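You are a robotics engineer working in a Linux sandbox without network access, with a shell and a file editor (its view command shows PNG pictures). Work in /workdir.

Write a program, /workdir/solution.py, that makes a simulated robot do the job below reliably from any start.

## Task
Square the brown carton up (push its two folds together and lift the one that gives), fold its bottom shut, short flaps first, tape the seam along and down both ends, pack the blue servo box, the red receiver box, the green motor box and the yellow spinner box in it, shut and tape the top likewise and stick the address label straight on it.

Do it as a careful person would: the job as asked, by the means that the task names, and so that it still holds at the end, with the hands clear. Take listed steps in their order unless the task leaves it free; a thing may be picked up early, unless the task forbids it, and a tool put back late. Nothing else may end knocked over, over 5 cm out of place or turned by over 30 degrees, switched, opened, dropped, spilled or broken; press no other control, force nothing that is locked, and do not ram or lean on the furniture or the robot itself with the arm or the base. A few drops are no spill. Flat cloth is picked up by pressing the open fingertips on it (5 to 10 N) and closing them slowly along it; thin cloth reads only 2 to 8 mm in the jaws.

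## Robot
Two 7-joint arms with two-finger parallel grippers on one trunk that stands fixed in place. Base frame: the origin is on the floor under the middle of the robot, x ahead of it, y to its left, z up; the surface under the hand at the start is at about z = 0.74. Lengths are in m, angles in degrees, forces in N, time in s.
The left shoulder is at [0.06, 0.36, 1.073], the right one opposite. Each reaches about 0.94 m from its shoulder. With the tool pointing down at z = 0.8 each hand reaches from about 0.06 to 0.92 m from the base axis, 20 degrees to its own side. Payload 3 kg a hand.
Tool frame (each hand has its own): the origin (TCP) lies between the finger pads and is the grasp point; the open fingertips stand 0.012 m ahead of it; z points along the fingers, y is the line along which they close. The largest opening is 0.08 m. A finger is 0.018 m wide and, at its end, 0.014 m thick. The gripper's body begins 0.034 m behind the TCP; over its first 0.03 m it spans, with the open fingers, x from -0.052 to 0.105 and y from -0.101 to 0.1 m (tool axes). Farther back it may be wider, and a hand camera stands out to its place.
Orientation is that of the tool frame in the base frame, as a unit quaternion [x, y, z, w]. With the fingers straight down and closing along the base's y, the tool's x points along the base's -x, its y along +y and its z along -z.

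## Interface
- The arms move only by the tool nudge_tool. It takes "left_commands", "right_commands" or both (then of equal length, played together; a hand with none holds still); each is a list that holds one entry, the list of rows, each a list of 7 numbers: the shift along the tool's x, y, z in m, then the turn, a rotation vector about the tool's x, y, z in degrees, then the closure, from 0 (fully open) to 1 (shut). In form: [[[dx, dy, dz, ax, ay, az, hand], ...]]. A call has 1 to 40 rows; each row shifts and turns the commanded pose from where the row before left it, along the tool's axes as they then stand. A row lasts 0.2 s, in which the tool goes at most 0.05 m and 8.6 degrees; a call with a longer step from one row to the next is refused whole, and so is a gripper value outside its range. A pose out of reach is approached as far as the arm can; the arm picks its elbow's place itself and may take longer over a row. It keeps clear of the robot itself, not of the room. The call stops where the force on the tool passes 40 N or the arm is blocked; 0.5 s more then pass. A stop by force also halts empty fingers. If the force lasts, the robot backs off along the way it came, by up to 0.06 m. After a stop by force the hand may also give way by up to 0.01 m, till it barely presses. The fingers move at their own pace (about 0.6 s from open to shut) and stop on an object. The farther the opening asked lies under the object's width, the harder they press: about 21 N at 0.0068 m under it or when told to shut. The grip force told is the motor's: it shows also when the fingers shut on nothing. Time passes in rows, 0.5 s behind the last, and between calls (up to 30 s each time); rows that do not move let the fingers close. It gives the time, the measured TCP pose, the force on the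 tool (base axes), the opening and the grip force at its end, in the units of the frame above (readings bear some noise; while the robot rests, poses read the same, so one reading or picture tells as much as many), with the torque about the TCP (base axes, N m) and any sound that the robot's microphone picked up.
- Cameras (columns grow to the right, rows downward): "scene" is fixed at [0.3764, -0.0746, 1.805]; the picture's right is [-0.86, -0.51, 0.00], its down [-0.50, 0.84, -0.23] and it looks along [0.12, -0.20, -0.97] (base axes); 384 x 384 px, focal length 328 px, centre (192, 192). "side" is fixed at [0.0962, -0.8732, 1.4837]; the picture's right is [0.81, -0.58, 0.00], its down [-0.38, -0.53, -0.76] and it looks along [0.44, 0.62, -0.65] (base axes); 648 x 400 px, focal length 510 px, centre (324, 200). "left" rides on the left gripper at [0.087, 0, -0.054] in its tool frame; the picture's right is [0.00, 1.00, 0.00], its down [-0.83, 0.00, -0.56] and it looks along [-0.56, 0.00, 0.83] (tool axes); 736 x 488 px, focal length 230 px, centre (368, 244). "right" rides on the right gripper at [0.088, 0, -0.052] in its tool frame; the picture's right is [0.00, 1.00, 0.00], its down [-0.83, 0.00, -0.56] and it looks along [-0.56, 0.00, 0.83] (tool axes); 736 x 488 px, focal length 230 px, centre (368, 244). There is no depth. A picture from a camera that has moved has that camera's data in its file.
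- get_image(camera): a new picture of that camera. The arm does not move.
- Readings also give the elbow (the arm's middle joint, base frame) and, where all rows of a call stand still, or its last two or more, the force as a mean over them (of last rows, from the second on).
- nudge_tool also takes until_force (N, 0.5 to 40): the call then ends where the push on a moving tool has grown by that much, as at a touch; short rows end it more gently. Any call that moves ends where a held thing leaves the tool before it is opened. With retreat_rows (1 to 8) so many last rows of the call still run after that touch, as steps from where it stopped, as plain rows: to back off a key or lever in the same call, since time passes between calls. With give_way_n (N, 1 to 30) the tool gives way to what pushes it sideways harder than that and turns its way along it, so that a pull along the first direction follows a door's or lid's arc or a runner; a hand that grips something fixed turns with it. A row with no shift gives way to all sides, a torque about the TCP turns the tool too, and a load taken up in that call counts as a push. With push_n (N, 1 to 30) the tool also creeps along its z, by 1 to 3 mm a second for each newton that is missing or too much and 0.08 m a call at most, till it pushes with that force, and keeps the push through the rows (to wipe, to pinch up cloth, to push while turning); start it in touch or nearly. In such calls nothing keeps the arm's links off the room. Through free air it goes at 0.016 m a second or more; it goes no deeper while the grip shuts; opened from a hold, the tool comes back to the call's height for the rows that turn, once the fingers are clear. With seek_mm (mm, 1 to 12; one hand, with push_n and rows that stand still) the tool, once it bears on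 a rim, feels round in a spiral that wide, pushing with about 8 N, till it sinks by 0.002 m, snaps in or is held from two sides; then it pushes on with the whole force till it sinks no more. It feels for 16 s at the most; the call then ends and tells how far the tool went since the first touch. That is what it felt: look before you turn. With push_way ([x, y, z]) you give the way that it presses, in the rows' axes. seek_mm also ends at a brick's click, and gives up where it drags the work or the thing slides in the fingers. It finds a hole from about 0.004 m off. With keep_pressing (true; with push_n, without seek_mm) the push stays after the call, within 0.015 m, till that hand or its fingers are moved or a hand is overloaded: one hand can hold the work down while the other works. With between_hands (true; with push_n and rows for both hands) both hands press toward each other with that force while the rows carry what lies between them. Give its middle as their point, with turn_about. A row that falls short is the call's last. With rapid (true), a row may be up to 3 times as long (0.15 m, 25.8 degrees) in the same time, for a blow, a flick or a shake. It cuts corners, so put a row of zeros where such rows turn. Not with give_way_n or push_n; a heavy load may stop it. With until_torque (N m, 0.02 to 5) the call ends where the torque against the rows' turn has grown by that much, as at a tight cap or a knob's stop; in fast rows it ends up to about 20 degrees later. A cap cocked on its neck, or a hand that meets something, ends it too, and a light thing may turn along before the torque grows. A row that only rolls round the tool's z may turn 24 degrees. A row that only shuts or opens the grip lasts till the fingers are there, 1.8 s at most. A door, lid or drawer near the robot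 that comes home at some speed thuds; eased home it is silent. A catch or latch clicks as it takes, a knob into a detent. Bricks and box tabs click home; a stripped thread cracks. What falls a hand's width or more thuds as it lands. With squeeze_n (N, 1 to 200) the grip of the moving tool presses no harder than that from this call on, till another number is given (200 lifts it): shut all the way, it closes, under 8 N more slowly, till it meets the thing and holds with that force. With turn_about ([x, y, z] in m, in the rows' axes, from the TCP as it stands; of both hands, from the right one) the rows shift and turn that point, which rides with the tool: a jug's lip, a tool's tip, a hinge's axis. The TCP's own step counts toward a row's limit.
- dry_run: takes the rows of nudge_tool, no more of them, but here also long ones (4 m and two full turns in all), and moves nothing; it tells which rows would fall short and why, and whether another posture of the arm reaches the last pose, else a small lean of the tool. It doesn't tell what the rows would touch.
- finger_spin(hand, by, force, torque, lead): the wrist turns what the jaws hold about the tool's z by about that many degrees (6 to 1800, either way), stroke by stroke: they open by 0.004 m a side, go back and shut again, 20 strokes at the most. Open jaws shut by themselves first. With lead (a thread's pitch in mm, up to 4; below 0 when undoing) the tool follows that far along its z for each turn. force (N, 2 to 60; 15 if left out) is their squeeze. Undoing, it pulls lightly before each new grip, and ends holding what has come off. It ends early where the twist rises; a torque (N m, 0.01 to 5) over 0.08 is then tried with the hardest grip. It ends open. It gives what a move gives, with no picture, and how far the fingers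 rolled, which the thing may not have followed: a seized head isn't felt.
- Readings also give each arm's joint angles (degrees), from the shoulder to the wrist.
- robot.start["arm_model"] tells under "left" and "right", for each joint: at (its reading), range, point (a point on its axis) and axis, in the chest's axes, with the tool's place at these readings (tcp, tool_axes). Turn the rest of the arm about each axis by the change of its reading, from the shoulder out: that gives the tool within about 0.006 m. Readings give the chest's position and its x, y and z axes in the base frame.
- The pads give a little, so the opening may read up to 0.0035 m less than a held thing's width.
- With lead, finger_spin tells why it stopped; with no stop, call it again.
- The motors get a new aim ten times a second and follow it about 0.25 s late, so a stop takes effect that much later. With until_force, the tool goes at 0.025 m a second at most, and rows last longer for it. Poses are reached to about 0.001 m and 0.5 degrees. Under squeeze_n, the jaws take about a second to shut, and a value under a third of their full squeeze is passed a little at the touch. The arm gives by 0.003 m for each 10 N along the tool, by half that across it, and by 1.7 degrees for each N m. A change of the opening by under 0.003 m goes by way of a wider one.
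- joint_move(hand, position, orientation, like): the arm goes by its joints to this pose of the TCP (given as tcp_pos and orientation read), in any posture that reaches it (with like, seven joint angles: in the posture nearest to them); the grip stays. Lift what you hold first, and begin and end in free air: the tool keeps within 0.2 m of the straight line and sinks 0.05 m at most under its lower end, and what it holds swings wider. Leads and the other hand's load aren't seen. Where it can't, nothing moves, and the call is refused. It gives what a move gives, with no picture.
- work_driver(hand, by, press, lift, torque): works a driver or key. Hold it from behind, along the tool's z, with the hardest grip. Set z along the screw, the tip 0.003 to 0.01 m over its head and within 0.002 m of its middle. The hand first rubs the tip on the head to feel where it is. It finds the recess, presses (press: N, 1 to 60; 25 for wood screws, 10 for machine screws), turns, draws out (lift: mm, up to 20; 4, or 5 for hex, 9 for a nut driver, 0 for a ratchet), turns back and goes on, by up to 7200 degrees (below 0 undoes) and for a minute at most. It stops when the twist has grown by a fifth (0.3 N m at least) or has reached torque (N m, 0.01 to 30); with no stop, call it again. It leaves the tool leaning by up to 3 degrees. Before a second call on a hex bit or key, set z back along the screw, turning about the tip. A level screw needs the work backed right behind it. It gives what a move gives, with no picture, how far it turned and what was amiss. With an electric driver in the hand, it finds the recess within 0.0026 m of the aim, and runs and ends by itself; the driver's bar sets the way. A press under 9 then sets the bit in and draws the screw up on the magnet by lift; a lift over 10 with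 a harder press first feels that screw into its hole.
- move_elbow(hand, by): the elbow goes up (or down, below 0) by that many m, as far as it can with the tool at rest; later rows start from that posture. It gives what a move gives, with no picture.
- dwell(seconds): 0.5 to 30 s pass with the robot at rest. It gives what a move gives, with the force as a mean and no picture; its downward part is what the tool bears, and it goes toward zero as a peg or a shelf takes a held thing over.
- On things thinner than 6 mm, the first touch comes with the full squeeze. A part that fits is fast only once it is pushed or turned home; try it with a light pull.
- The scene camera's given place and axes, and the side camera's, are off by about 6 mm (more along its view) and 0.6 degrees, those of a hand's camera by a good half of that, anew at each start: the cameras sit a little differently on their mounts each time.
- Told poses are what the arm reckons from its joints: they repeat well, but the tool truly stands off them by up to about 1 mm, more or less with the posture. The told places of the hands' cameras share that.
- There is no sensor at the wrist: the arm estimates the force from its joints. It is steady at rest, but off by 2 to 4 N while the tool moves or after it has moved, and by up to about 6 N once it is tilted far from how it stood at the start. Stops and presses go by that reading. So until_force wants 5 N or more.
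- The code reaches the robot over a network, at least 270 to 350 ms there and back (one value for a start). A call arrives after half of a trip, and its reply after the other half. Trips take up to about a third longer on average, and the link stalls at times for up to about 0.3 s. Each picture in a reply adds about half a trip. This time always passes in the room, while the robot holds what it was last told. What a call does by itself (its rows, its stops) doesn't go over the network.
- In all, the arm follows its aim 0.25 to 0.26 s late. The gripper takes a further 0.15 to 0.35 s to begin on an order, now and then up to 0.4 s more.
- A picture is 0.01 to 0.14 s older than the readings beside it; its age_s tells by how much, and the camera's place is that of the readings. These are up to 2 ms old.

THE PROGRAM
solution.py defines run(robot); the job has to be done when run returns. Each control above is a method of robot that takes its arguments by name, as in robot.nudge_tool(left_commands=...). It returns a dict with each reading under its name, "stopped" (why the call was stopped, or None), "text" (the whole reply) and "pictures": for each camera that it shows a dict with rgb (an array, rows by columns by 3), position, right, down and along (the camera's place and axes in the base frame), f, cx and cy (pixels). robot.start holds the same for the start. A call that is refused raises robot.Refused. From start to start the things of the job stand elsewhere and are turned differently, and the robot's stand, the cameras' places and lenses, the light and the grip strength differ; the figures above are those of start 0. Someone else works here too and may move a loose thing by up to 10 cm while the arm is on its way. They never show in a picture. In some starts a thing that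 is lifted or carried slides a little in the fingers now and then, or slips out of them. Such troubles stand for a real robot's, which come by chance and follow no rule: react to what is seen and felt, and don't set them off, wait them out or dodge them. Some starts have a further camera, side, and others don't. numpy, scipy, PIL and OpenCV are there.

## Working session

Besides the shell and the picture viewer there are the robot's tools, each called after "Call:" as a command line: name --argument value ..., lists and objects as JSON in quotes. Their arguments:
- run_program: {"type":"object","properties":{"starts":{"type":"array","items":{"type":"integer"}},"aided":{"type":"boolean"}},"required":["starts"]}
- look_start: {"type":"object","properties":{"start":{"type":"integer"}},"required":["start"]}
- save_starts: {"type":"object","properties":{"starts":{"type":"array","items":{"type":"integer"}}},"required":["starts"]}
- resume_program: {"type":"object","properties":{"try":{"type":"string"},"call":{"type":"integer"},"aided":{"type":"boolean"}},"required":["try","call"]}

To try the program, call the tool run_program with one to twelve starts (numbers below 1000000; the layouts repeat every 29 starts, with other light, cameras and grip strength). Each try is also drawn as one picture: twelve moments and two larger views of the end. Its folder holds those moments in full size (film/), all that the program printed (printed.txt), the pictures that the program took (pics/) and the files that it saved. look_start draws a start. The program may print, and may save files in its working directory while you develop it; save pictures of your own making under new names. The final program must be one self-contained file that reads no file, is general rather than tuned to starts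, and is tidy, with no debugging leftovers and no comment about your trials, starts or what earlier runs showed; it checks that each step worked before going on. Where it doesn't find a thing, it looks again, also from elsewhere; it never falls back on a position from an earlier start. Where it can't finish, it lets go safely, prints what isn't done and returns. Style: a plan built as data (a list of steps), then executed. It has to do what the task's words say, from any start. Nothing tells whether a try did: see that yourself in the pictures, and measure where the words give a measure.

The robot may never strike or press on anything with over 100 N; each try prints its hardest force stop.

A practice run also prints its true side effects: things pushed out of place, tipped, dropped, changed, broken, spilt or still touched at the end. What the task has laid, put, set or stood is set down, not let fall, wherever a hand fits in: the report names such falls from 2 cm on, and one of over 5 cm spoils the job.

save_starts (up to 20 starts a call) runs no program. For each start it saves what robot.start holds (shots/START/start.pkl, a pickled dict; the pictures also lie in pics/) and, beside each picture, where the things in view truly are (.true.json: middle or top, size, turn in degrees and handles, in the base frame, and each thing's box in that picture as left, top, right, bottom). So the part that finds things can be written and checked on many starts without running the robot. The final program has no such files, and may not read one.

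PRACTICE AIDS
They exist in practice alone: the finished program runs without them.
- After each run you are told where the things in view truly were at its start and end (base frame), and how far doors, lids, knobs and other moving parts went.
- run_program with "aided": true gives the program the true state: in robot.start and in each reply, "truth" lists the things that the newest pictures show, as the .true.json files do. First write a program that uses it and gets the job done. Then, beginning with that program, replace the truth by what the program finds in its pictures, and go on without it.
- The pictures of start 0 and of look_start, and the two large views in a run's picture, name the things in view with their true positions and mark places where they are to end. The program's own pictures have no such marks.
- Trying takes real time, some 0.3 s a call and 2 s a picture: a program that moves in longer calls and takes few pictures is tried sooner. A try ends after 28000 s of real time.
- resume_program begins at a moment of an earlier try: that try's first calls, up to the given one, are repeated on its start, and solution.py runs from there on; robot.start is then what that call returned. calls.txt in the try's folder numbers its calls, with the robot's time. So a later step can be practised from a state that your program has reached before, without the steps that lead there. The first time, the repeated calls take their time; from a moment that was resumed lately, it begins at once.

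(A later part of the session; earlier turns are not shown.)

```bash
cd /workdir; cat src/p1*.py src/p3*.py
```

```text
"""Square a flat carton up, tape its bottom, pack it, tape its top and label it.

The hands' cameras find each thing by fitting its outline. Every motion is laid out in the
frame of the thing that it works on; the places of work are chosen for reach and clearance.
PLAN, at the end, lists the steps. Each step looks, acts and checks, and is tried again if
its check fails.
"""
import contextlib
import itertools
import math
from collections import namedtuple

import cv2
import numpy as np
from scipy.optimize import least_squares
from scipy.spatial import cKDTree
from scipy.spatial.transform import Rotation

X, Y, Z = np.eye(3)
HANDS = ("left", "right")
SHOULDER = {"left": np.array([0.06, 0.36, 1.073]), "right": np.array([0.06, -0.36, 1.073])}
TABLE = 0.74

# The carton: half length and width to the walls' middles, and heights over its middle.
LENGTH, WIDTH, HEIGHT, CARD, FLAP = 0.1067, 0.0767, 0.0505, 0.002, 0.075
SHORT_HINGE = 0.047
ON_FLAPS, ON_BOTTOM = TABLE + HEIGHT + FLAP + 0.0005, TABLE + HEIGHT + 0.0015
FLOOR = TABLE + 0.007
TUBE = HEIGHT + FLAP

BOXES = {
    "blue": (0.045, 0.060, 0.028),
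    "red": (0.042, 0.065, 0.024),
    "green": (0.048, 0.055, 0.040),
    "yellow": (0.040, 0.055, 0.036),
}

# The label and its feeder, about the label's middle, x pointing into the feeder.
LABEL, LABEL_Z = (0.114, 0.076), TABLE + 0.075
FEEDER = ((-0.026, -0.059, TABLE), (0.082, 0.059, TABLE + 0.072))

# The tape gun as it lies on its side, about its roller, x pointing away from the handle.
GUN_Z, ROLLER = TABLE + 0.029, 0.012
GUN_GRASP = np.array([-0.187, 0.033, 0.008])
GUN_ROLL, ROLL = np.array([-0.105, 0.06]), 0.0535
GUN_HANDLE = ((-0.2935, 0.0233, GUN_Z - 0.016), (-0.1655, 0.0432, GUN_Z + 0.015))


class Trouble(Exception):
    """A motion or a check failed."""


class OutOfReach(Trouble):
    """An arm fell short of a pose."""


def require(condition, complaint):
    if not condition:
        raise Trouble(complaint)


# ---------------------------------------------------------------- geometry
# A pose is (position, rotation matrix). A site is (x, y, yaw in degrees) on the table.

def vec(*values):
    return np.array(values, float)


def unit(v):
    return np.asarray(v, float) / np.linalg.norm(v)


def sin(degrees):
    return math.sin(math.radians(degrees))


def cos(degrees):
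    return math.cos(math.radians(degrees))


def wrap(degrees, period=360):
    return (degrees + period / 2) % period - period / 2


def spin(rotation_vector):
    return cv2.Rodrigues(np.array(rotation_vector, float))[0]


def turn(axis, degrees):
    return spin(unit(axis) * math.radians(degrees))


def between(first, second):
    """The rotation vector from one orientation to another, in the first one's axes."""
    return Rotation.from_matrix(first.T @ second).as_rotvec()


def frame(z, x):
    z = unit(z)
    x = unit(x - z * np.dot(x, z))
    return np.column_stack([x, np.cross(z, x), z])


DOWN = frame(-Z, -X)


def lean(toward, degrees, camera_side):
    """Fingers down, but pointing so many degrees toward a level direction."""
    return turn(np.cross(toward, Z), degrees) @ frame(-Z, camera_side)


def at(site, points):
    """Points of a site's frame in the base frame."""
    return np.asarray(points) @ turn(Z, site[2]).T + vec(site[0], site[1], 0)


def placed(site, poses):
    return [(at(site, p), turn(Z, site[2]) @ R) for p, R in poses]


def beside(site, x, y, yaw=0.0):
    return vec(*at(site, (x, y, 0))[:2], site[2] + yaw)


def gap(site, other):
    return np.linalg.norm(np.subtract(site, other) * (1, 1, 0.002))


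def moved(pose, shift):
    return pose[0] + shift, pose[1]


def backed(pose, distance):
    return moved(pose, -distance * pose[1][:, 2])


def allow_for(slide, pose):
    """The pose that brings a held thing to the same place after it has slid in the fingers."""
    x, z, degrees = slide
    R = pose[1] @ turn(Y, -degrees)
    return pose[0] - R @ vec(x, 0, z), R


def ramp(start, end, pace):
    """Even steps from start to end, both included."""
    return np.linspace(start, end, max(1, math.ceil(abs(end - start) / pace)) + 1)


def swing_twist(hand, pose):
    """An orientation as a tilt and a turn about the vertical, on the side that the wrist can take."""
    p, R = pose
    axis = np.cross(-Z, R[:, 2])
    swing = axis * math.atan2(np.linalg.norm(axis), -R[2, 2]) / max(np.linalg.norm(axis), 1e-9)
    level = spin(-swing) @ R @ DOWN.T
    middle = wrist_middle(hand, pose)
    return swing, middle + wrap(math.degrees(math.atan2(level[1, 0], level[0, 0])) - middle)


def wrist_turn(hand, pose):
    return abs(swing_twist(hand, pose)[1] - wrist_middle(hand, pose))


def wrist_middle(hand, pose):
    x, y, _ = pose[0] - 0.21 * pose[1][:, 2] - SHOULDER[hand]
    return math.degrees(math.atan2(y, x)) + 45


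def blend(hand, first, last, count=10):
    (swing0, twist0), (swing1, twist1) = swing_twist(hand, first), swing_twist(hand, last)
    return [(first[0] + (last[0] - first[0]) * k,
             spin(swing0 + (swing1 - swing0) * k) @ turn(Z, twist0 + (twist1 - twist0) * k) @ DOWN)
            for k in np.linspace(0, 1, count + 1)]


def strain(hand, p, R):
    """By how much poses lie beyond the arm's easy reach, or too near its shoulder."""
    along = R[..., 2]
    wrist = p - 0.2104 * along - SHOULDER[hand]
    distance = np.linalg.norm(wrist, axis=-1)
    ahead = np.sum(wrist * along, axis=-1)
    stretch = np.hypot(ahead, np.sqrt(np.maximum(distance ** 2 - ahead ** 2, 0)) - 0.088)
    return np.maximum(stretch - 0.69, 0.28 - distance)


def within_reach(hand, pose, slack=0.0):
    """The pose, drawn toward the shoulder as far as the arm needs."""
    back = unit((SHOULDER[hand] - pose[0] + 0.21 * pose[1][:, 2]) * (1, 1, 0))
    while slack < strain(hand, *pose) > strain(hand, *moved(pose, back * 0.005)):
        pose = moved(pose, back * 0.005)
    return pose


# ---------------------------------------------------------------- clearance

def block(low, high):
    return np.array(list(itertools.product(*zip(low, high))), float)


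def lattice(low, high, pitch=0.022):
    return np.array(list(itertools.product(*(ramp(a, b, pitch) for a, b in zip(low, high)))))


def ring(radius, z, count=12):
    return np.array([(radius * cos(a), radius * sin(a), z) for a in np.arange(count) * 360 / count])


HAND_BODY = np.vstack([
    lattice((-0.017, -0.104, -0.1), (0.017, 0.104, -0.035), 0.035),
    lattice((-0.032, -0.06, -0.1), (0.032, 0.06, -0.035), 0.04),
    lattice((-0.055, -0.016, -0.083), (-0.032, 0.016, -0.047), 0.04),
    [(x, y, z) for x, z in ((0.098, -0.048), (0.113, -0.071), (0.09, -0.086), (0.07, -0.06)) for y in (-0.014, 0.014)],
    ring(0.045, -0.11), ring(0.07, -0.15), ring(0.055, -0.2), ring(0.055, -0.26),
])


def hand_points(pose, opening=0.0):
    fingers = [(x, side * (opening / 2 + out), z) for x in (-0.009, 0.009) for side in (-1, 1)
               for out, z in ((0, 0.012), (0.015, 0.012), (0.02, -0.012), (0.026, -0.034))]
    return np.vstack([HAND_BODY, fingers]) @ pose[1].T + pose[0]


class Solid:
    """A block that things keep clear of."""

    def __init__(self, corners):
        edges = corners[[4, 2, 1]] - corners[0]
        self.middle, self.half = corners.mean(axis=0), np.linalg.norm(edges, axis=1) / 2
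        self.axes = edges.T / (2 * self.half)

    def distance(self, points):
        over = np.abs((points - self.middle) @ self.axes) - self.half
        return np.linalg.norm(np.maximum(over, 0), axis=-1) + np.minimum(over.max(axis=-1), 0)


def clearance(points, solids):
    """The least distance of a cloud of points, or of each in a stack of clouds, from the solids."""
    return np.min([solid.distance(points).min(axis=-1) for solid in solids], axis=0)


# ---------------------------------------------------------------- the arms

class Arms:
    """Moves the hands through poses given in the base frame."""

    def __init__(self, robot):
        self.robot, self.reading = robot, robot.start
        self.opening = {hand: robot.start[hand + "_width"] for hand in HANDS}
        self.aim = {hand: self.pose(hand) for hand in HANDS}

    def pose(self, hand):
        return vec(*self.reading[hand + "_tcp_pos"]), Rotation.from_quat(self.reading[hand + "_orientation"]).as_matrix()

    def force(self, hand):
        return vec(*self.reading[hand + "_contact_force"])

    def width(self, hand):
        return self.reading[hand + "_width"]

    def wait(self, seconds):
        self.reading = self.robot.dwell(seconds=seconds)

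    def move(self, left=None, right=None, pace=0.04, degrees=8.0, **options):
        """Go through the poses, both hands in step. Tells whether a touch ended the move."""
        ways = {hand: [self.aim[hand], *way] for hand, way in zip(HANDS, (left, right)) if way}
        rows = {hand: [] for hand in ways}
        for legs in zip(*(zip(way, way[1:]) for way in ways.values())):
            turns = [between(a[1], b[1]) for a, b in legs]
            count = math.ceil(max(1, *(np.linalg.norm(b[0] - a[0]) / pace - 1e-6 for a, b in legs),
                                  *(math.degrees(np.linalg.norm(t)) / degrees - 1e-6 for t in turns)))
            for hand, (a, b), t in zip(ways, legs, turns):
                rows[hand] += [(a[0] + (b[0] - a[0]) * k, a[1] @ spin(t * k)) for k in np.arange(1, count + 1) / count]
        total = len(next(iter(rows.values())))
        size = math.ceil(total / math.ceil(total / 40))
        return any(self.play({hand: rows[hand][i:i + size] for hand in rows}, options) for i in range(0, total, size))

    def play(self, rows, options):
        commands = {}
        for hand, poses in rows.items():
            closure = float(np.clip(1 - self.opening[hand] / 0.08, 0, 1))
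            commands[hand + "_commands"] = [[
                [*map(float, a[1].T @ (b[0] - a[0])), *map(float, np.degrees(between(a[1], b[1]))), closure]
                for a, b in zip([self.aim[hand], *poses], poses)]]
        self.reading = self.robot.nudge_tool(**commands, **options)
        stop = self.reading["stopped"] or next((s for s in self.reading["text"].split("\n") if "out of reach" in s), None)
        if stop is None:
            self.aim.update({hand: poses[-1] for hand, poses in rows.items()})
            return False
        self.aim.update({hand: self.pose(hand) for hand in (HANDS if self.reading["stopped"] else rows)})
        if not self.reading["stopped"]:
            raise OutOfReach(stop)
        require("until_force" in options, stop)
        return True

    def pair(self, site, pairs, **options):
        """Move both hands through (left, right) poses of a site's frame."""
        return self.move(*(placed(site, way) for way in zip(*pairs)), **options)

    def go(self, hand, *poses, **options):
        return self.move(**{hand: poses}, **options)

    def shift(self, hand, *shifts, **options):
        return self.go(hand, *(moved(self.aim[hand], s) for s in shifts), **options)

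    def grip(self, hand, opening):
        self.opening[hand] = opening
        self.go(hand, self.aim[hand])
        return self.width(hand)

    def travel(self, ceiling, left=None, right=None, tries=3, **options):
        """Rise till the whole hand is over the ceiling, cross over, and sink to the pose."""
        ways = {}
        for hand, goal in zip(HANDS, (left, right)):
            if goal is not None:
                way = [moved(pose, Z * max(0.0, ceiling - hand_points(pose)[:, 2].min())) for pose in blend(hand, self.aim[hand], goal)]
                slacks = [0.012] + [0.0] * (len(way) - 2) + [0.012]
                ways[hand] = [within_reach(hand, pose, slack) for pose, slack in zip(way, slacks)] + [goal]
        try:
            self.move(**ways, **{"pace": 0.048, "degrees": 8.4, **options})
        except OutOfReach:
            if tries == 1:
                raise
            self.travel(ceiling, left, right, tries - 1, **options)

    def take_posture(self, hand, pose, joints):
        """In free air: go to the pose in the posture nearest to these joint angles."""
        self.reading = self.robot.joint_move(hand=hand, position=pose[0].tolist(), like=list(joints),
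                                             orientation=Rotation.from_matrix(pose[1]).as_quat().tolist())
        self.aim[hand] = self.pose(hand) if self.reading["stopped"] else pose
        require(not self.reading["stopped"], self.reading["stopped"])

    def sweep(self, hand, goal, **options):
        """Go straight to the pose, but for a bow where the arm is too short."""
        (p, R), shares = self.aim[hand], np.arange(1, 10) / 10
        way = [within_reach(hand, (p + (goal[0] - p) * k, R @ spin(between(R, goal[1]) * k))) for k in shares]
        self.go(hand, *way, goal, **options)

    def settle(self):
        """With empty hands at rest: draw the sum of all the rows toward the measured poses."""
        for hand in HANDS:
            (p, R), (measured, axes) = self.aim[hand], self.pose(hand)
            self.aim[hand] = (p + measured) / 2, R @ spin(between(R, axes) / 2)

# ---------------------------------------------------------------- the hands' poses at their work

def fingertip(point, push, R):
    """The pose at which the shut fingertips just touch, at the point, a face that they push."""
    across = np.abs(R.T @ push)
    return point - 0.012 * R[:, 2] - push * (0.008 * across[0] + 0.014 * across[1]), R


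def on_flat(up):
    """Flat carton: the open right fingertips on its middle."""
    return vec(0, -0.075, TABLE + 0.02 + up), DOWN


def backstop(inward, tilt, up=0.0):
    """Lying carton: the left fingertips on the table, against the left fold."""
    R = lean(-Y, tilt, Y)
    return vec(0, 0.105 - inward, TABLE + 0.001 + 0.016 * sin(tilt) + up) + R @ vec(0.008, 0, -0.012), R


def lifter(angle, inward, up=0.0):
    """Lying carton: the right fingertips against the right fold, which rises about its wall's hinge."""
    R = lean(-Y, 12, -Y)
    fold = vec(0, -0.107 + inward - 0.15 * cos(angle), TABLE + 0.001 + 0.15 * sin(angle) + up)
    return fold + R @ vec(0.008, 0, -0.012), R


def bender(angle, out, tilt=30, over=0.008):
    """Lying carton: the right fingers lying on its upper right corner."""
    R = lean(-Y, tilt, -Y)
    corner = vec(0, -0.107, TABLE + 0.008) + (0.15 + out) * vec(0, -cos(angle), sin(angle))
    return corner + R @ vec(0.008, 0, over - 0.012), R


def clamp(z, half, dip, roll, x=0.0):
    """Both hands' fingertips toward each other along y. Roll 0: the cameras toward the robot; 90: up."""
    return [fingertip(vec(x, 0, z) - push * half, push, turn(np.cross(Z, push), dip) @ frame(push, turn(Y, roll) @ -X))
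            for push in (-Y, Y)]


def on_flap(middle, inward, angle, radius, R, folding=True, gap=0.0):
    """Upright carton: shut fingers against an upper flap, which stands at 0 and is shut at 90 degrees."""
    half, rise = (LENGTH, SHORT_HINGE) if inward[0] else (WIDTH, HEIGHT)
    along = Z * cos(angle) + inward * sin(angle)
    face = (Z * sin(angle) - inward * cos(angle)) * (1 if folding else -1)
    hinge = Z * (middle + rise) - inward * half + face * (CARD + gap)
    p, _ = fingertip(hinge + along * radius, -face, R)
    edge = R.T @ (hinge + along * FLAP - p)
    if edge[2] < 0.012:
        flank = unit(R.T @ -face * (1, 1, 0) + 1e-9)
        p = p - R @ flank * max(0.0, 0.008 * abs(flank[0]) + 0.014 * abs(flank[1]) - edge @ flank)
    return p, R


def on_short_flaps(angle, up=0.0):
    """Bottom up, the length across the robot: one finger of each open hand on a short flap."""
    poses = []
    for inward in (-X, X):
        R = lean(inward, 18, Y)
        along, face = Z * cos(angle) + inward * sin(angle), Z * sin(angle) - inward * cos(angle)
        point = Z * (ON_FLAPS + SHORT_HINGE + up) - inward * LENGTH + along * np.interp(angle, (0, 90), (0.06, 0.04))
        sideways = R[:, 1] * np.sign(R[:, 1] @ inward)
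        poses.append((point + face * (CARD + 0.007 * abs(sideways @ face)) - 0.012 * R[:, 2] - 0.047 * sideways, R))
    return poses


def pinching(up):
    """Bottom up, the length across the robot: the right fingers astride the near long flap."""
    return vec(0, WIDTH, ON_FLAPS + TUBE - 0.0175 + up), DOWN


def on_long_flaps(middle, angle, gap=0.0):
    radius, tilt = np.interp(angle, (0, 60), (0.06, 0.045)), np.interp(angle, (-60, -40), (50, 30))
    return [on_flap(middle, inward, angle, radius, lean(inward, tilt, -inward), gap=gap) for inward in (-Y, Y)]


def in_long_flaps(angle, gap=0.0):
    radius, tilt = np.interp(angle, (-125, -60), (0.045, 0.06)), np.interp(angle, (-125, -60), (10, 25))
    return [on_flap(ON_BOTTOM, inward, angle, radius, lean(inward, tilt, -inward), False, gap) for inward in (-Y, Y)]


def on_short_flap(inward, angle, folding=True, gap=0.0):
    """Top up: the right fingers against one short flap."""
    radius = np.interp(angle, (0, 90), (0.058, 0.04))
    return on_flap(ON_BOTTOM, inward, angle, radius, lean(Y, 8, -Y), folding, gap)


def on_rim(up):
    """Top up: the left fingers on the left wall, holding the carton down."""
    return fingertip(vec(0, WIDTH, ON_BOTTOM + HEIGHT + CARD + up), -Z, lean(-Y, 35, Y))


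def over_seam(top, up):
    """The open left fingers, one on each long flap, near the robot's end."""
    return fingertip(vec(-0.058, 0, top + up), -Z, turn(Z, -40) @ turn(Y, -30) @ DOWN)


def beside_seam(top, up, out=0.0):
    return fingertip(vec(0, 0.058 + out, top + up), -Z, lean(-Y, 50, Y))


def with_gun(roller, axes):
    return roller + axes @ GUN_GRASP, axes @ DOWN


ON_GUN = with_gun(Z * GUN_Z, np.eye(3))


def by_gun_end(side, angle, up=0.0):
    """The right hand on the end of the gun's handle, which has risen by the angle about the gun's nose."""
    end = turn(Y, angle) @ vec(-0.285, side * GUN_GRASP[1], 0.033)
    return end + vec(ROLLER, 0, TABLE + up), turn(Z, 90 + 90 * side) @ DOWN


def taping(x, z, pitch):
    """The right hand with the gun's roller at (x, z) over the seam; the handle rises at the pitch."""
    forward, upward = vec(cos(pitch), 0, -sin(pitch)), vec(sin(pitch), 0, cos(pitch))
    return with_gun(vec(x, 0, z), np.column_stack([forward, upward, -Y]))


def at_ends(top):
    """The left camera on the carton's near end, the right one on its far end."""
    return [facing(x, y, top + 0.11, top - 0.04) for x, y in ((-0.22, 0.03), (0.22, -0.03))]


def at_held_label():
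    return facing(0.16, 0.24, LABEL_END[2] + 0.26, LABEL_END[2])


def standing_on(corners, R, box):
    """The hand's pose at which a held box, with these corners in the tool's frame, stands at a box's place."""
    turned = corners @ R.T
    return vec(*box.site[:2] - turned[:, :2].mean(axis=0), box.base - turned[:, 2].min()), R


def at_label(ahead=0.0, up=0.0):
    """The right hand with the label's free end between its fingers, one over and one under it."""
    R = frame(X - Z, -Y)
    return vec(0.014 - LABEL[0] / 2 + ahead, 0, LABEL_Z + up) - 0.012 * R[:, 2], R


LABEL_END = vec(0.056, 0.035, ON_BOTTOM + HEIGHT + CARD)
HELD_LABEL = block((-LABEL[1] / 2, 0, 0), (LABEL[1] / 2, 0, LABEL[0]))[[0, 1, 4, 5]] @ turn(X, -10).T


def laying(angle, pitch=40):
    """The right hand with the label's far end on the carton, the label rising at the angle."""
    return LABEL_END + 0.1136 * vec(-cos(angle), 0, sin(angle)), frame(vec(cos(pitch), 0, -sin(pitch)), -Y)


def on_label(along, up):
    return fingertip(LABEL_END + vec(-along, 0.015, up), -Z, turn(Z, -100) @ turn(Y, -45) @ DOWN)
```

```bash
cd /workdir; cat src/p2*.py
```

```text
# ---------------------------------------------------------------- seeing

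CAMERA_AT, CAMERA_AXES = vec(0.087, 0, -0.053), frame(vec(-0.561, 0, 0.828), Y)


def view(eye, target, azimuth):
    """The hand's pose that aims its camera at the target, the picture's right along the azimuth."""
    R = frame(vec(*target) - eye, vec(cos(azimuth), sin(azimuth), 0)) @ CAMERA_AXES.T
    return vec(*eye) - R @ CAMERA_AT, R


def facing(x, y, z, target_z):
    """The view from (x, y, z) onto the vertical through the origin, the camera on the hand's far side from it."""
    return view((x, y, z), (0, 0, target_z), math.degrees(math.atan2(-y, -x)) + 90)


def rise(values, low, high):
    return np.clip((values - low) / (high - low), 0, 1)


def log_colours(rgb):
    red, green, blue = np.moveaxis(np.log(rgb + 4), -1, 0)
    return np.stack([red - green, green - blue, (red + green + blue) / 3], -1)


def brown(a, b):
    return (0.53 * a + 0.85 * b) * rise(np.abs(0.85 * a - 0.53 * b), 0.3, 0.15)


def unprinted(image):
    return cv2.morphologyEx(np.ascontiguousarray(image), cv2.MORPH_CLOSE, np.ones((7, 7)))


# How much a colour (red-green, green-blue, light; relative to the table) looks like each thing.
TONES = {
    "card": lambda a, b, light: rise(brown(a, b), 0.07, 0.35) * rise(brown(a, b), 0.8, 0.6),
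    "brown": lambda a, b, light: 0.53 * a + 0.85 * b,
    "table": lambda a, b, light: rise(np.abs(brown(a, b) - 0.15), 0.07, 0.13) * rise(light, -0.8, -0.45),
    "blue": lambda a, b, light: rise(np.minimum(-b, 0.1 - a), 0.05, 0.35),
    "red": lambda a, b, light: rise(a - np.abs(b - 0.12), 0.1, 0.6),
    "green": lambda a, b, light: rise(np.minimum(-a, b + 0.1), 0.05, 0.32),
    "yellow": lambda a, b, light: rise(np.minimum(b - 1.4 * a, b + 2 * a - 0.3), 0.08, 0.4),
    "gun": lambda a, b, light: rise(a + 0.2 * b, 0.27, 0.5),
    "dark": lambda a, b, light: rise(light, -0.25, -0.8) * rise(np.hypot(a, b), 0.3, 0.18),
    "paper": lambda a, b, light: unprinted(rise(light, -0.6, 0.3) * rise(np.hypot(a, b), 0.32, 0.1)),
    "light": lambda a, b, light: light,
    "mat": lambda a, b, light: -a,
}


class Picture:
    """What a hand's camera saw, and from where."""

    def __init__(self, hand, shot, opening, mount):
        self.hand, self.rgb = hand, np.asarray(shot["rgb"], np.float32)
        self.told = vec(*shot["position"]), np.column_stack([shot["right"], shot["down"], shot["along"]])
        self.focal, self.centre = shot["f"], vec(shot["cx"], shot["cy"]) - 0.5
        self.colour, self.tones = None, {}
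        self.correct(mount)
        self.free = np.ones(self.rgb.shape[:2], np.uint8)
        fingers = [[(x, side * (opening / 2 + out), z) for x, outs, z in ((0.011, (-0.003, 0.02), 0.015), (0.015, (0, 0.032), -0.034))
                    for out in outs] + [(-0.011, side * (opening / 2 - 0.003), 0.015)] for side in (-1, 1)]
        for part in fingers + [block((-0.05, -0.12, -0.06), (0.034, 0.12, -0.034))]:
            corners = self.told[0] + (np.array(part) - CAMERA_AT) @ CAMERA_AXES @ self.told[1].T
            cv2.fillConvexPoly(self.free, cv2.convexHull(self.project(corners).astype(np.int32)), 0)

    def correct(self, mount):
        """Apply the camera's offset and turn on its mount, both in its own axes."""
        self.eye, self.axes = self.told[0] + self.told[1] @ mount[:3], self.told[1] @ spin(mount[3:])

    def hide(self, pieces):
        """Leave out what these pieces cover."""
        self.free &= 1 - cv2.dilate(silhouette(self, pieces), np.ones((7, 7)))

    def project(self, points):
        local = (points - self.eye) @ self.axes
        return np.clip(self.centre + self.focal * local[..., :2] / np.maximum(local[..., 2:], 0.005), -5000, 5000)

    def rays(self, pixels):
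        rays = np.concatenate([(pixels - self.centre) / self.focal, np.ones(pixels.shape[:-1] + (1,))], -1) @ self.axes.T
        return rays / np.linalg.norm(rays, axis=-1, keepdims=True)

    def table_colours(self):
        """Log colours of the pixels that look at the middle of the table, as (red-green, green-blue, light)."""
        pixels = self.project(plane(np.arange(0.45, 0.8, 0.006), np.arange(-0.8, 0.0, 0.006), TABLE))
        return log_colours(self.read(self.rgb, pixels)[self.read(self.free, pixels) > 0])

    def balance(self, cast):
        """Take all colours relative to the table's."""
        seen = self.table_colours()
        grey = seen[np.abs(seen[:, :2] - cast).max(axis=1) < 0.05, 2]
        light = np.percentile(grey, 65) if len(grey) > 30 else math.log(180)
        self.colour = log_colours(cv2.GaussianBlur(self.rgb, (0, 0), 0.6)) - np.float32([*cast, light])

    def tone(self, kind):
        if kind not in self.tones:
            self.tones[kind] = np.ascontiguousarray(TONES[kind](*np.moveaxis(self.colour, -1, 0)), np.float32)
        return self.tones[kind]

    @staticmethod
    def read(image, pixels):
        flat = pixels.reshape(-1, 2).astype(np.float32)
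        padded = np.pad(flat, ((0, -len(flat) % 1024), (0, 0))).reshape(-1, 1024, 2)
        values = cv2.remap(image, padded, None, cv2.INTER_LINEAR, borderValue=0).reshape(-1, *image.shape[2:])
        return values[:len(flat)].reshape(pixels.shape[:-1] + image.shape[2:])


def plane(xs, ys, z):
    return np.stack(np.broadcast_arrays(xs[:, None], ys[None, :], z), -1)


def match_features(pictures):
    """Pixels that show the same spot in two pictures: (first, second, its pixels, the other's)."""
    pitch, low, sift = 0.001, vec(0.25, -1.0), cv2.SIFT_create(2500, contrastThreshold=0.02)
    grid, features = plane(np.arange(low[0], 1.1, pitch), np.arange(low[1], 0.45, pitch), TABLE + 0.03), []
    for picture in pictures:
        pixels = picture.project(grid)
        grey = picture.read(picture.rgb.mean(axis=2), pixels).astype(np.uint8)
        usable = (picture.read(picture.free, pixels) > 0) & (np.linalg.norm(grid - picture.eye, axis=-1) < 0.6)
        keys, codes = sift.detectAndCompute(grey, cv2.erode(usable.astype(np.uint8), np.ones((13, 13))))
        spots = np.array([(low[0] + key.pt[1] * pitch, low[1] + key.pt[0] * pitch, TABLE + 0.03) for key in keys])
        features.append((picture.project(spots), codes) if len(keys) > 1 else None)
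    matches = []
    for i, j in itertools.combinations(range(len(pictures)), 2):
        if features[i] and features[j]:
            good = [(a.queryIdx, a.trainIdx) for a, b in cv2.BFMatcher().knnMatch(features[i][1], features[j][1], k=2)
                    if a.distance < 0.75 * b.distance]
            if good:
                first, second = np.array(good).T
                matches.append((pictures[i], pictures[j], features[i][0][first], features[j][0][second]))
    return matches


def calibrate(pictures):
    """How each camera sits on its mount: so that the rays to the same spots meet."""
    matches = match_features(pictures)
    spread = np.tile(vec(0.003, 0.003, 0.003, 0.006, 0.006, 0.006), 2)

    def misses(mounts):
        for picture in pictures:
            picture.correct(mounts.reshape(2, 6)[HANDS.index(picture.hand)])
        gaps = [np.zeros(0)]
        for first, second, here, there in matches:
            across = np.cross(first.rays(here), second.rays(there))
            gaps.append(across @ (second.eye - first.eye) / np.linalg.norm(across, axis=1))
        return np.concatenate(gaps)

    mounts = np.zeros(12)
    for tolerance in (0.005, 0.002, 0.001, 0.0006):
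        near = np.abs(misses(mounts)) < 3 * tolerance
        mounts = least_squares(lambda m: np.concatenate([misses(m)[near] / tolerance, m / spread]),
                               mounts, x_scale=spread, loss="soft_l1").x
    return dict(zip(HANDS, mounts.reshape(2, 6)))


def table_cast(pictures):
    """The grey table's colour in these pictures of one camera."""
    seen = np.vstack([picture.table_colours() for picture in pictures])
    seen = seen[(np.abs(seen[:, :2]).max(axis=1) < 0.25) & (seen[:, 2] > np.percentile(seen[:, 2], 40)), :2]
    cast = np.median(seen, axis=0)
    return np.median(seen[np.abs(seen - cast).max(axis=1) < 0.06], axis=0)


def sample(pictures, kind, points, doubt=0.0):
    """The mean tone that the pictures show at the points."""
    total, count = 0.25 * doubt, doubt + 1e-6
    for picture in pictures:
        pixels = picture.project(points)
        seen = picture.read(picture.free, pixels)
        total, count = total + seen * picture.read(picture.tone(kind), pixels), count + seen
    return total / count


def table_edges(pictures):
    """The x of the table's front edge and the y where the green mat with the cloths begins."""
    xs, ys = np.arange(0.2, 0.6, 0.002), np.arange(-0.2, 0.3, 0.002)
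    table = sample(pictures, "table", plane(xs, np.arange(-0.7, -0.1, 0.01), TABLE))
    front = xs[4 + np.argmax(np.median(table[8:] - table[:-8], axis=1))]
    green = sample(pictures, "mat", plane(np.arange(front + 0.03, front + 0.4, 0.01), ys, TABLE))
    return front, ys[4 + np.argmax(np.median(green[:, 8:] - green[:, :-8], axis=0))]


def leaflet_foot(pictures):
    """The x at which the leaning leaflet stands: there the pictures agree on its drawings."""
    sheet = plane(np.arange(0.01, 0.13, 0.003), np.arange(-0.7, -0.25, 0.003), 0.0) @ turn(Y, -60).T + Z * TABLE

    def agreement(x):
        total, own = 0, 0
        for picture in pictures:
            pixels = picture.project(sheet + X * x)
            light = picture.read(picture.tone("light"), pixels)
            detail = np.clip(light - cv2.blur(light, (7, 7)), -0.2, 0.2)
            detail *= cv2.erode(picture.read(picture.free, pixels), np.ones((7, 7)))
            total, own = total + detail, own + detail ** 2
        return np.mean(total ** 2 - own)

    return max(np.arange(0.7, 1.05, 0.004), key=agreement)


# Shapes: each is a list of convex pieces, given by their corners in the frame of the thing's site.

def box_shape(size, base):
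    return [block((-size[0] / 2, -size[1] / 2, base), (size[0] / 2, size[1] / 2, base + size[2]))]


def tube_shape(angle):
    """The carton lying on a long wall, about that wall's middle, its short walls raised to the angle."""
    top = (0.15 * sin(angle) + 0.005) * Z - 0.15 * cos(angle) * Y
    bases = [block((-x, -y, TABLE), (x, y, TABLE))[::2]
             for x, y in ((HEIGHT, 0.105 + 0.0035 * sin(angle)), (TUBE, 0.102 + 0.0055 * sin(angle)))]
    return [np.vstack([base, base + top]) for base in bases]


def upright_shape(middle, near, far, right, left, skew=0.0):
    """The standing carton with its four upper flaps at these angles, and its short walls askew."""
    shear = np.array([X, turn(Z, skew) @ Y, Z])
    pieces = [block((-LENGTH - CARD, -WIDTH - CARD, TABLE), (LENGTH + CARD, WIDTH + CARD, middle + HEIGHT)) @ shear]
    for inward, angle in ((X, near), (-X, far), (Y, right), (-Y, left)):
        half, rise_by, span, yaw = (LENGTH, SHORT_HINGE, WIDTH, skew) if inward[0] else (WIDTH, HEIGHT, LENGTH, 0)
        axes = np.array([Z * cos(angle) + inward * sin(angle), np.cross(Z, inward), Z * sin(angle) - inward * cos(angle)])
        flap = block((0, 0.003 - span, -0.0015), (FLAP, span - 0.003, 0.0015))
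        pieces.append(flap @ axes @ turn(Z, -yaw) + Z * (middle + rise_by) - inward * half @ shear)
    return pieces


def gun_shape(side=1):
    roll = np.vstack([ring(ROLL, GUN_Z + z, 20) for z in (-0.023, 0.023)]) + vec(*GUN_ROLL, 0)
    return [piece * (1, side, 1) for piece in (roll, block(*GUN_HANDLE))]


def feeder_shape():
    return [block(*FEEDER)]


def label_shape(z):
    x, y = LABEL[0] / 2 + 0.0007, LABEL[1] / 2 + 0.0007
    return [block((-x, -y, z), (x, y, z))[::2]]


def standing(shape):
    """A model that takes a site, followed by the shape's own parameters."""
    return lambda values: [at(values[:3], piece) for piece in shape(*values[3:])]


def silhouette(picture, pieces):
    mask = np.zeros(picture.free.shape, np.uint8)
    for piece in pieces:
        cv2.fillConvexPoly(mask, cv2.convexHull(np.round(picture.project(piece) * 16).astype(np.int32)), 1, shift=4)
    return mask


def overlap(pictures, kind, pieces):
    """Grows with each pixel of the right tone that the pieces cover, and falls with each other one."""
    masks = [silhouette(picture, pieces) & picture.free for picture in pictures]
    return sum((cv2.mean(picture.tone(kind), mask)[0] - 0.5) * cv2.countNonZero(mask) for picture, mask in zip(pictures, masks))


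def outline(picture, pieces, reach):
    """Points of the pieces' outline: their weights over the corners, their normals, and how far out the tone ends."""
    corners, spots, first = picture.project(np.vstack(pieces)), [], 0
    for piece in pieces:
        hull = first + cv2.convexHull(corners[first:first + len(piece)].astype(np.float32), returnPoints=False)[:, 0]
        for a, b in zip(hull, np.roll(hull, -1)):
            count = min(int(np.linalg.norm(corners[b] - corners[a]) / 4 + 0.3), 60)
            spots += [(a, b, (k + 0.5) / count) for k in range(count)]
        first += len(piece)
    a, b, share = np.array(spots or [(0, 1, 0.5)]).T
    weights = np.eye(len(corners))[a.astype(int)] * (1 - share[:, None]) + np.eye(len(corners))[b.astype(int)] * share[:, None]
    points, along = weights @ corners, corners[b.astype(int)] - corners[a.astype(int)]
    normals = along[:, ::-1] * (1, -1) / (np.linalg.norm(along, axis=1, keepdims=True) + 1e-9)
    keep = picture.read(silhouette(picture, pieces), points + 3 * normals) == 0
    for offset in (-reach - 2, reach + 2):
        keep &= picture.read(picture.free, points + offset * normals) > 0
    return weights[keep], normals[keep], points[keep]


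def tone_edges(picture, kind, points, normals, reach):
    """How far along each normal the tone falls off, and whether it does so clearly."""
    offsets = np.arange(-reach - 1.5, reach + 1.6, 0.5)
    tone = picture.read(picture.tone(kind), points[:, None] + offsets[:, None] * normals[:, None])
    fall, offsets = tone[:, :-6] - tone[:, 6:], offsets[3:-3]
    peak = np.argmax(fall * (1 - 0.4 * np.abs(offsets) / reach), axis=1)
    near = np.maximum(fall, 0) ** 2 * (np.abs(offsets - offsets[peak, None]) <= 2)
    return near @ offsets / (near.sum(axis=1) + 1e-9), fall[np.arange(len(fall)), peak] > 0.22


def fit(pictures, kind, model, guess, spread, reaches=(12, 8, 5, 4, 3, 3)):
    """Move a model till its outline lies on the tone's edges. Gives its parameters and the share that agrees."""
    values, spread, support = vec(*guess), vec(*spread), 0.0
    for reach in reaches:
        pieces = model(values)
        shapes = np.array([np.vstack(pieces)] + [np.vstack(model(values + 0.01 * step)) for step in np.diag(spread)])
        slopes, gaps, clear = [np.zeros((0, len(values)))], [np.zeros(0)], [np.zeros(0, bool)]
        for picture in pictures:
            weights, normals, points = outline(picture, pieces, reach)
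            if len(points):
                outward = np.sum(weights @ picture.project(shapes) * normals, axis=-1)
                slopes.append((outward[1:] - outward[0]).T / 0.01)
                for found, more in zip((gaps, clear), tone_edges(picture, kind, points, normals, reach)):
                    found.append(more)
        slopes, gaps, clear = np.vstack(slopes), np.concatenate(gaps), np.concatenate(clear)
        step = np.zeros(len(values))
        for _ in range(6):
            trust = slopes.T * clear / (1 + ((gaps - slopes @ step) / (0.3 * reach)) ** 2) ** 2
            step = np.linalg.solve(trust @ slopes + 9 * np.eye(len(values)), trust @ gaps - 9 * (values - guess) / spread)
        values = values + step * spread
        support = np.sum(clear & (np.abs(gaps - slopes @ step) < 1.6)) / max(len(gaps), 20)
    return values, support


def search(pictures, kind, pieces, yaws, region, count=1):
    """The likeliest sites of a shape within a region (x from, x to, y from, y to)."""
    pitch, border = 0.005, 66
    xs, ys = (np.arange(low - border * pitch, high + border * pitch, pitch) for low, high in (region[:2], region[2:]))
    points = np.vstack([piece.mean(axis=0) + k * (piece - piece.mean(axis=0)) for piece in pieces for k in (0.92, 0.6)]
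                       + [piece.mean(axis=0) + 0.92 * ((a + b) / 2 - piece.mean(axis=0))
                          for piece in pieces if len(piece) <= 8 for a, b in itertools.combinations(piece, 2)])
    levels = np.round(points[:, 2], 2)
    maps = {z: sample(pictures, kind, plane(xs, ys, z), doubt=0.5) for z in set(levels)}
    scores = np.zeros((len(yaws), len(xs) - 2 * border, len(ys) - 2 * border))
    for score, yaw in zip(scores, yaws):
        for (i, j), z in zip(np.round((points @ turn(Z, yaw).T)[:, :2] / pitch).astype(int) + border, levels):
            score += maps[z][i:i + score.shape[0], j:j + score.shape[1]]
    sites = []
    for _ in range(count):
        k, i, j = np.unravel_index(np.argmax(scores), scores.shape)
        sites.append(vec(xs[i + border], ys[j + border], yaws[k]))
        scores[:, max(i - 8, 0):i + 9, max(j - 8, 0):j + 9] = 0
    return sites
```

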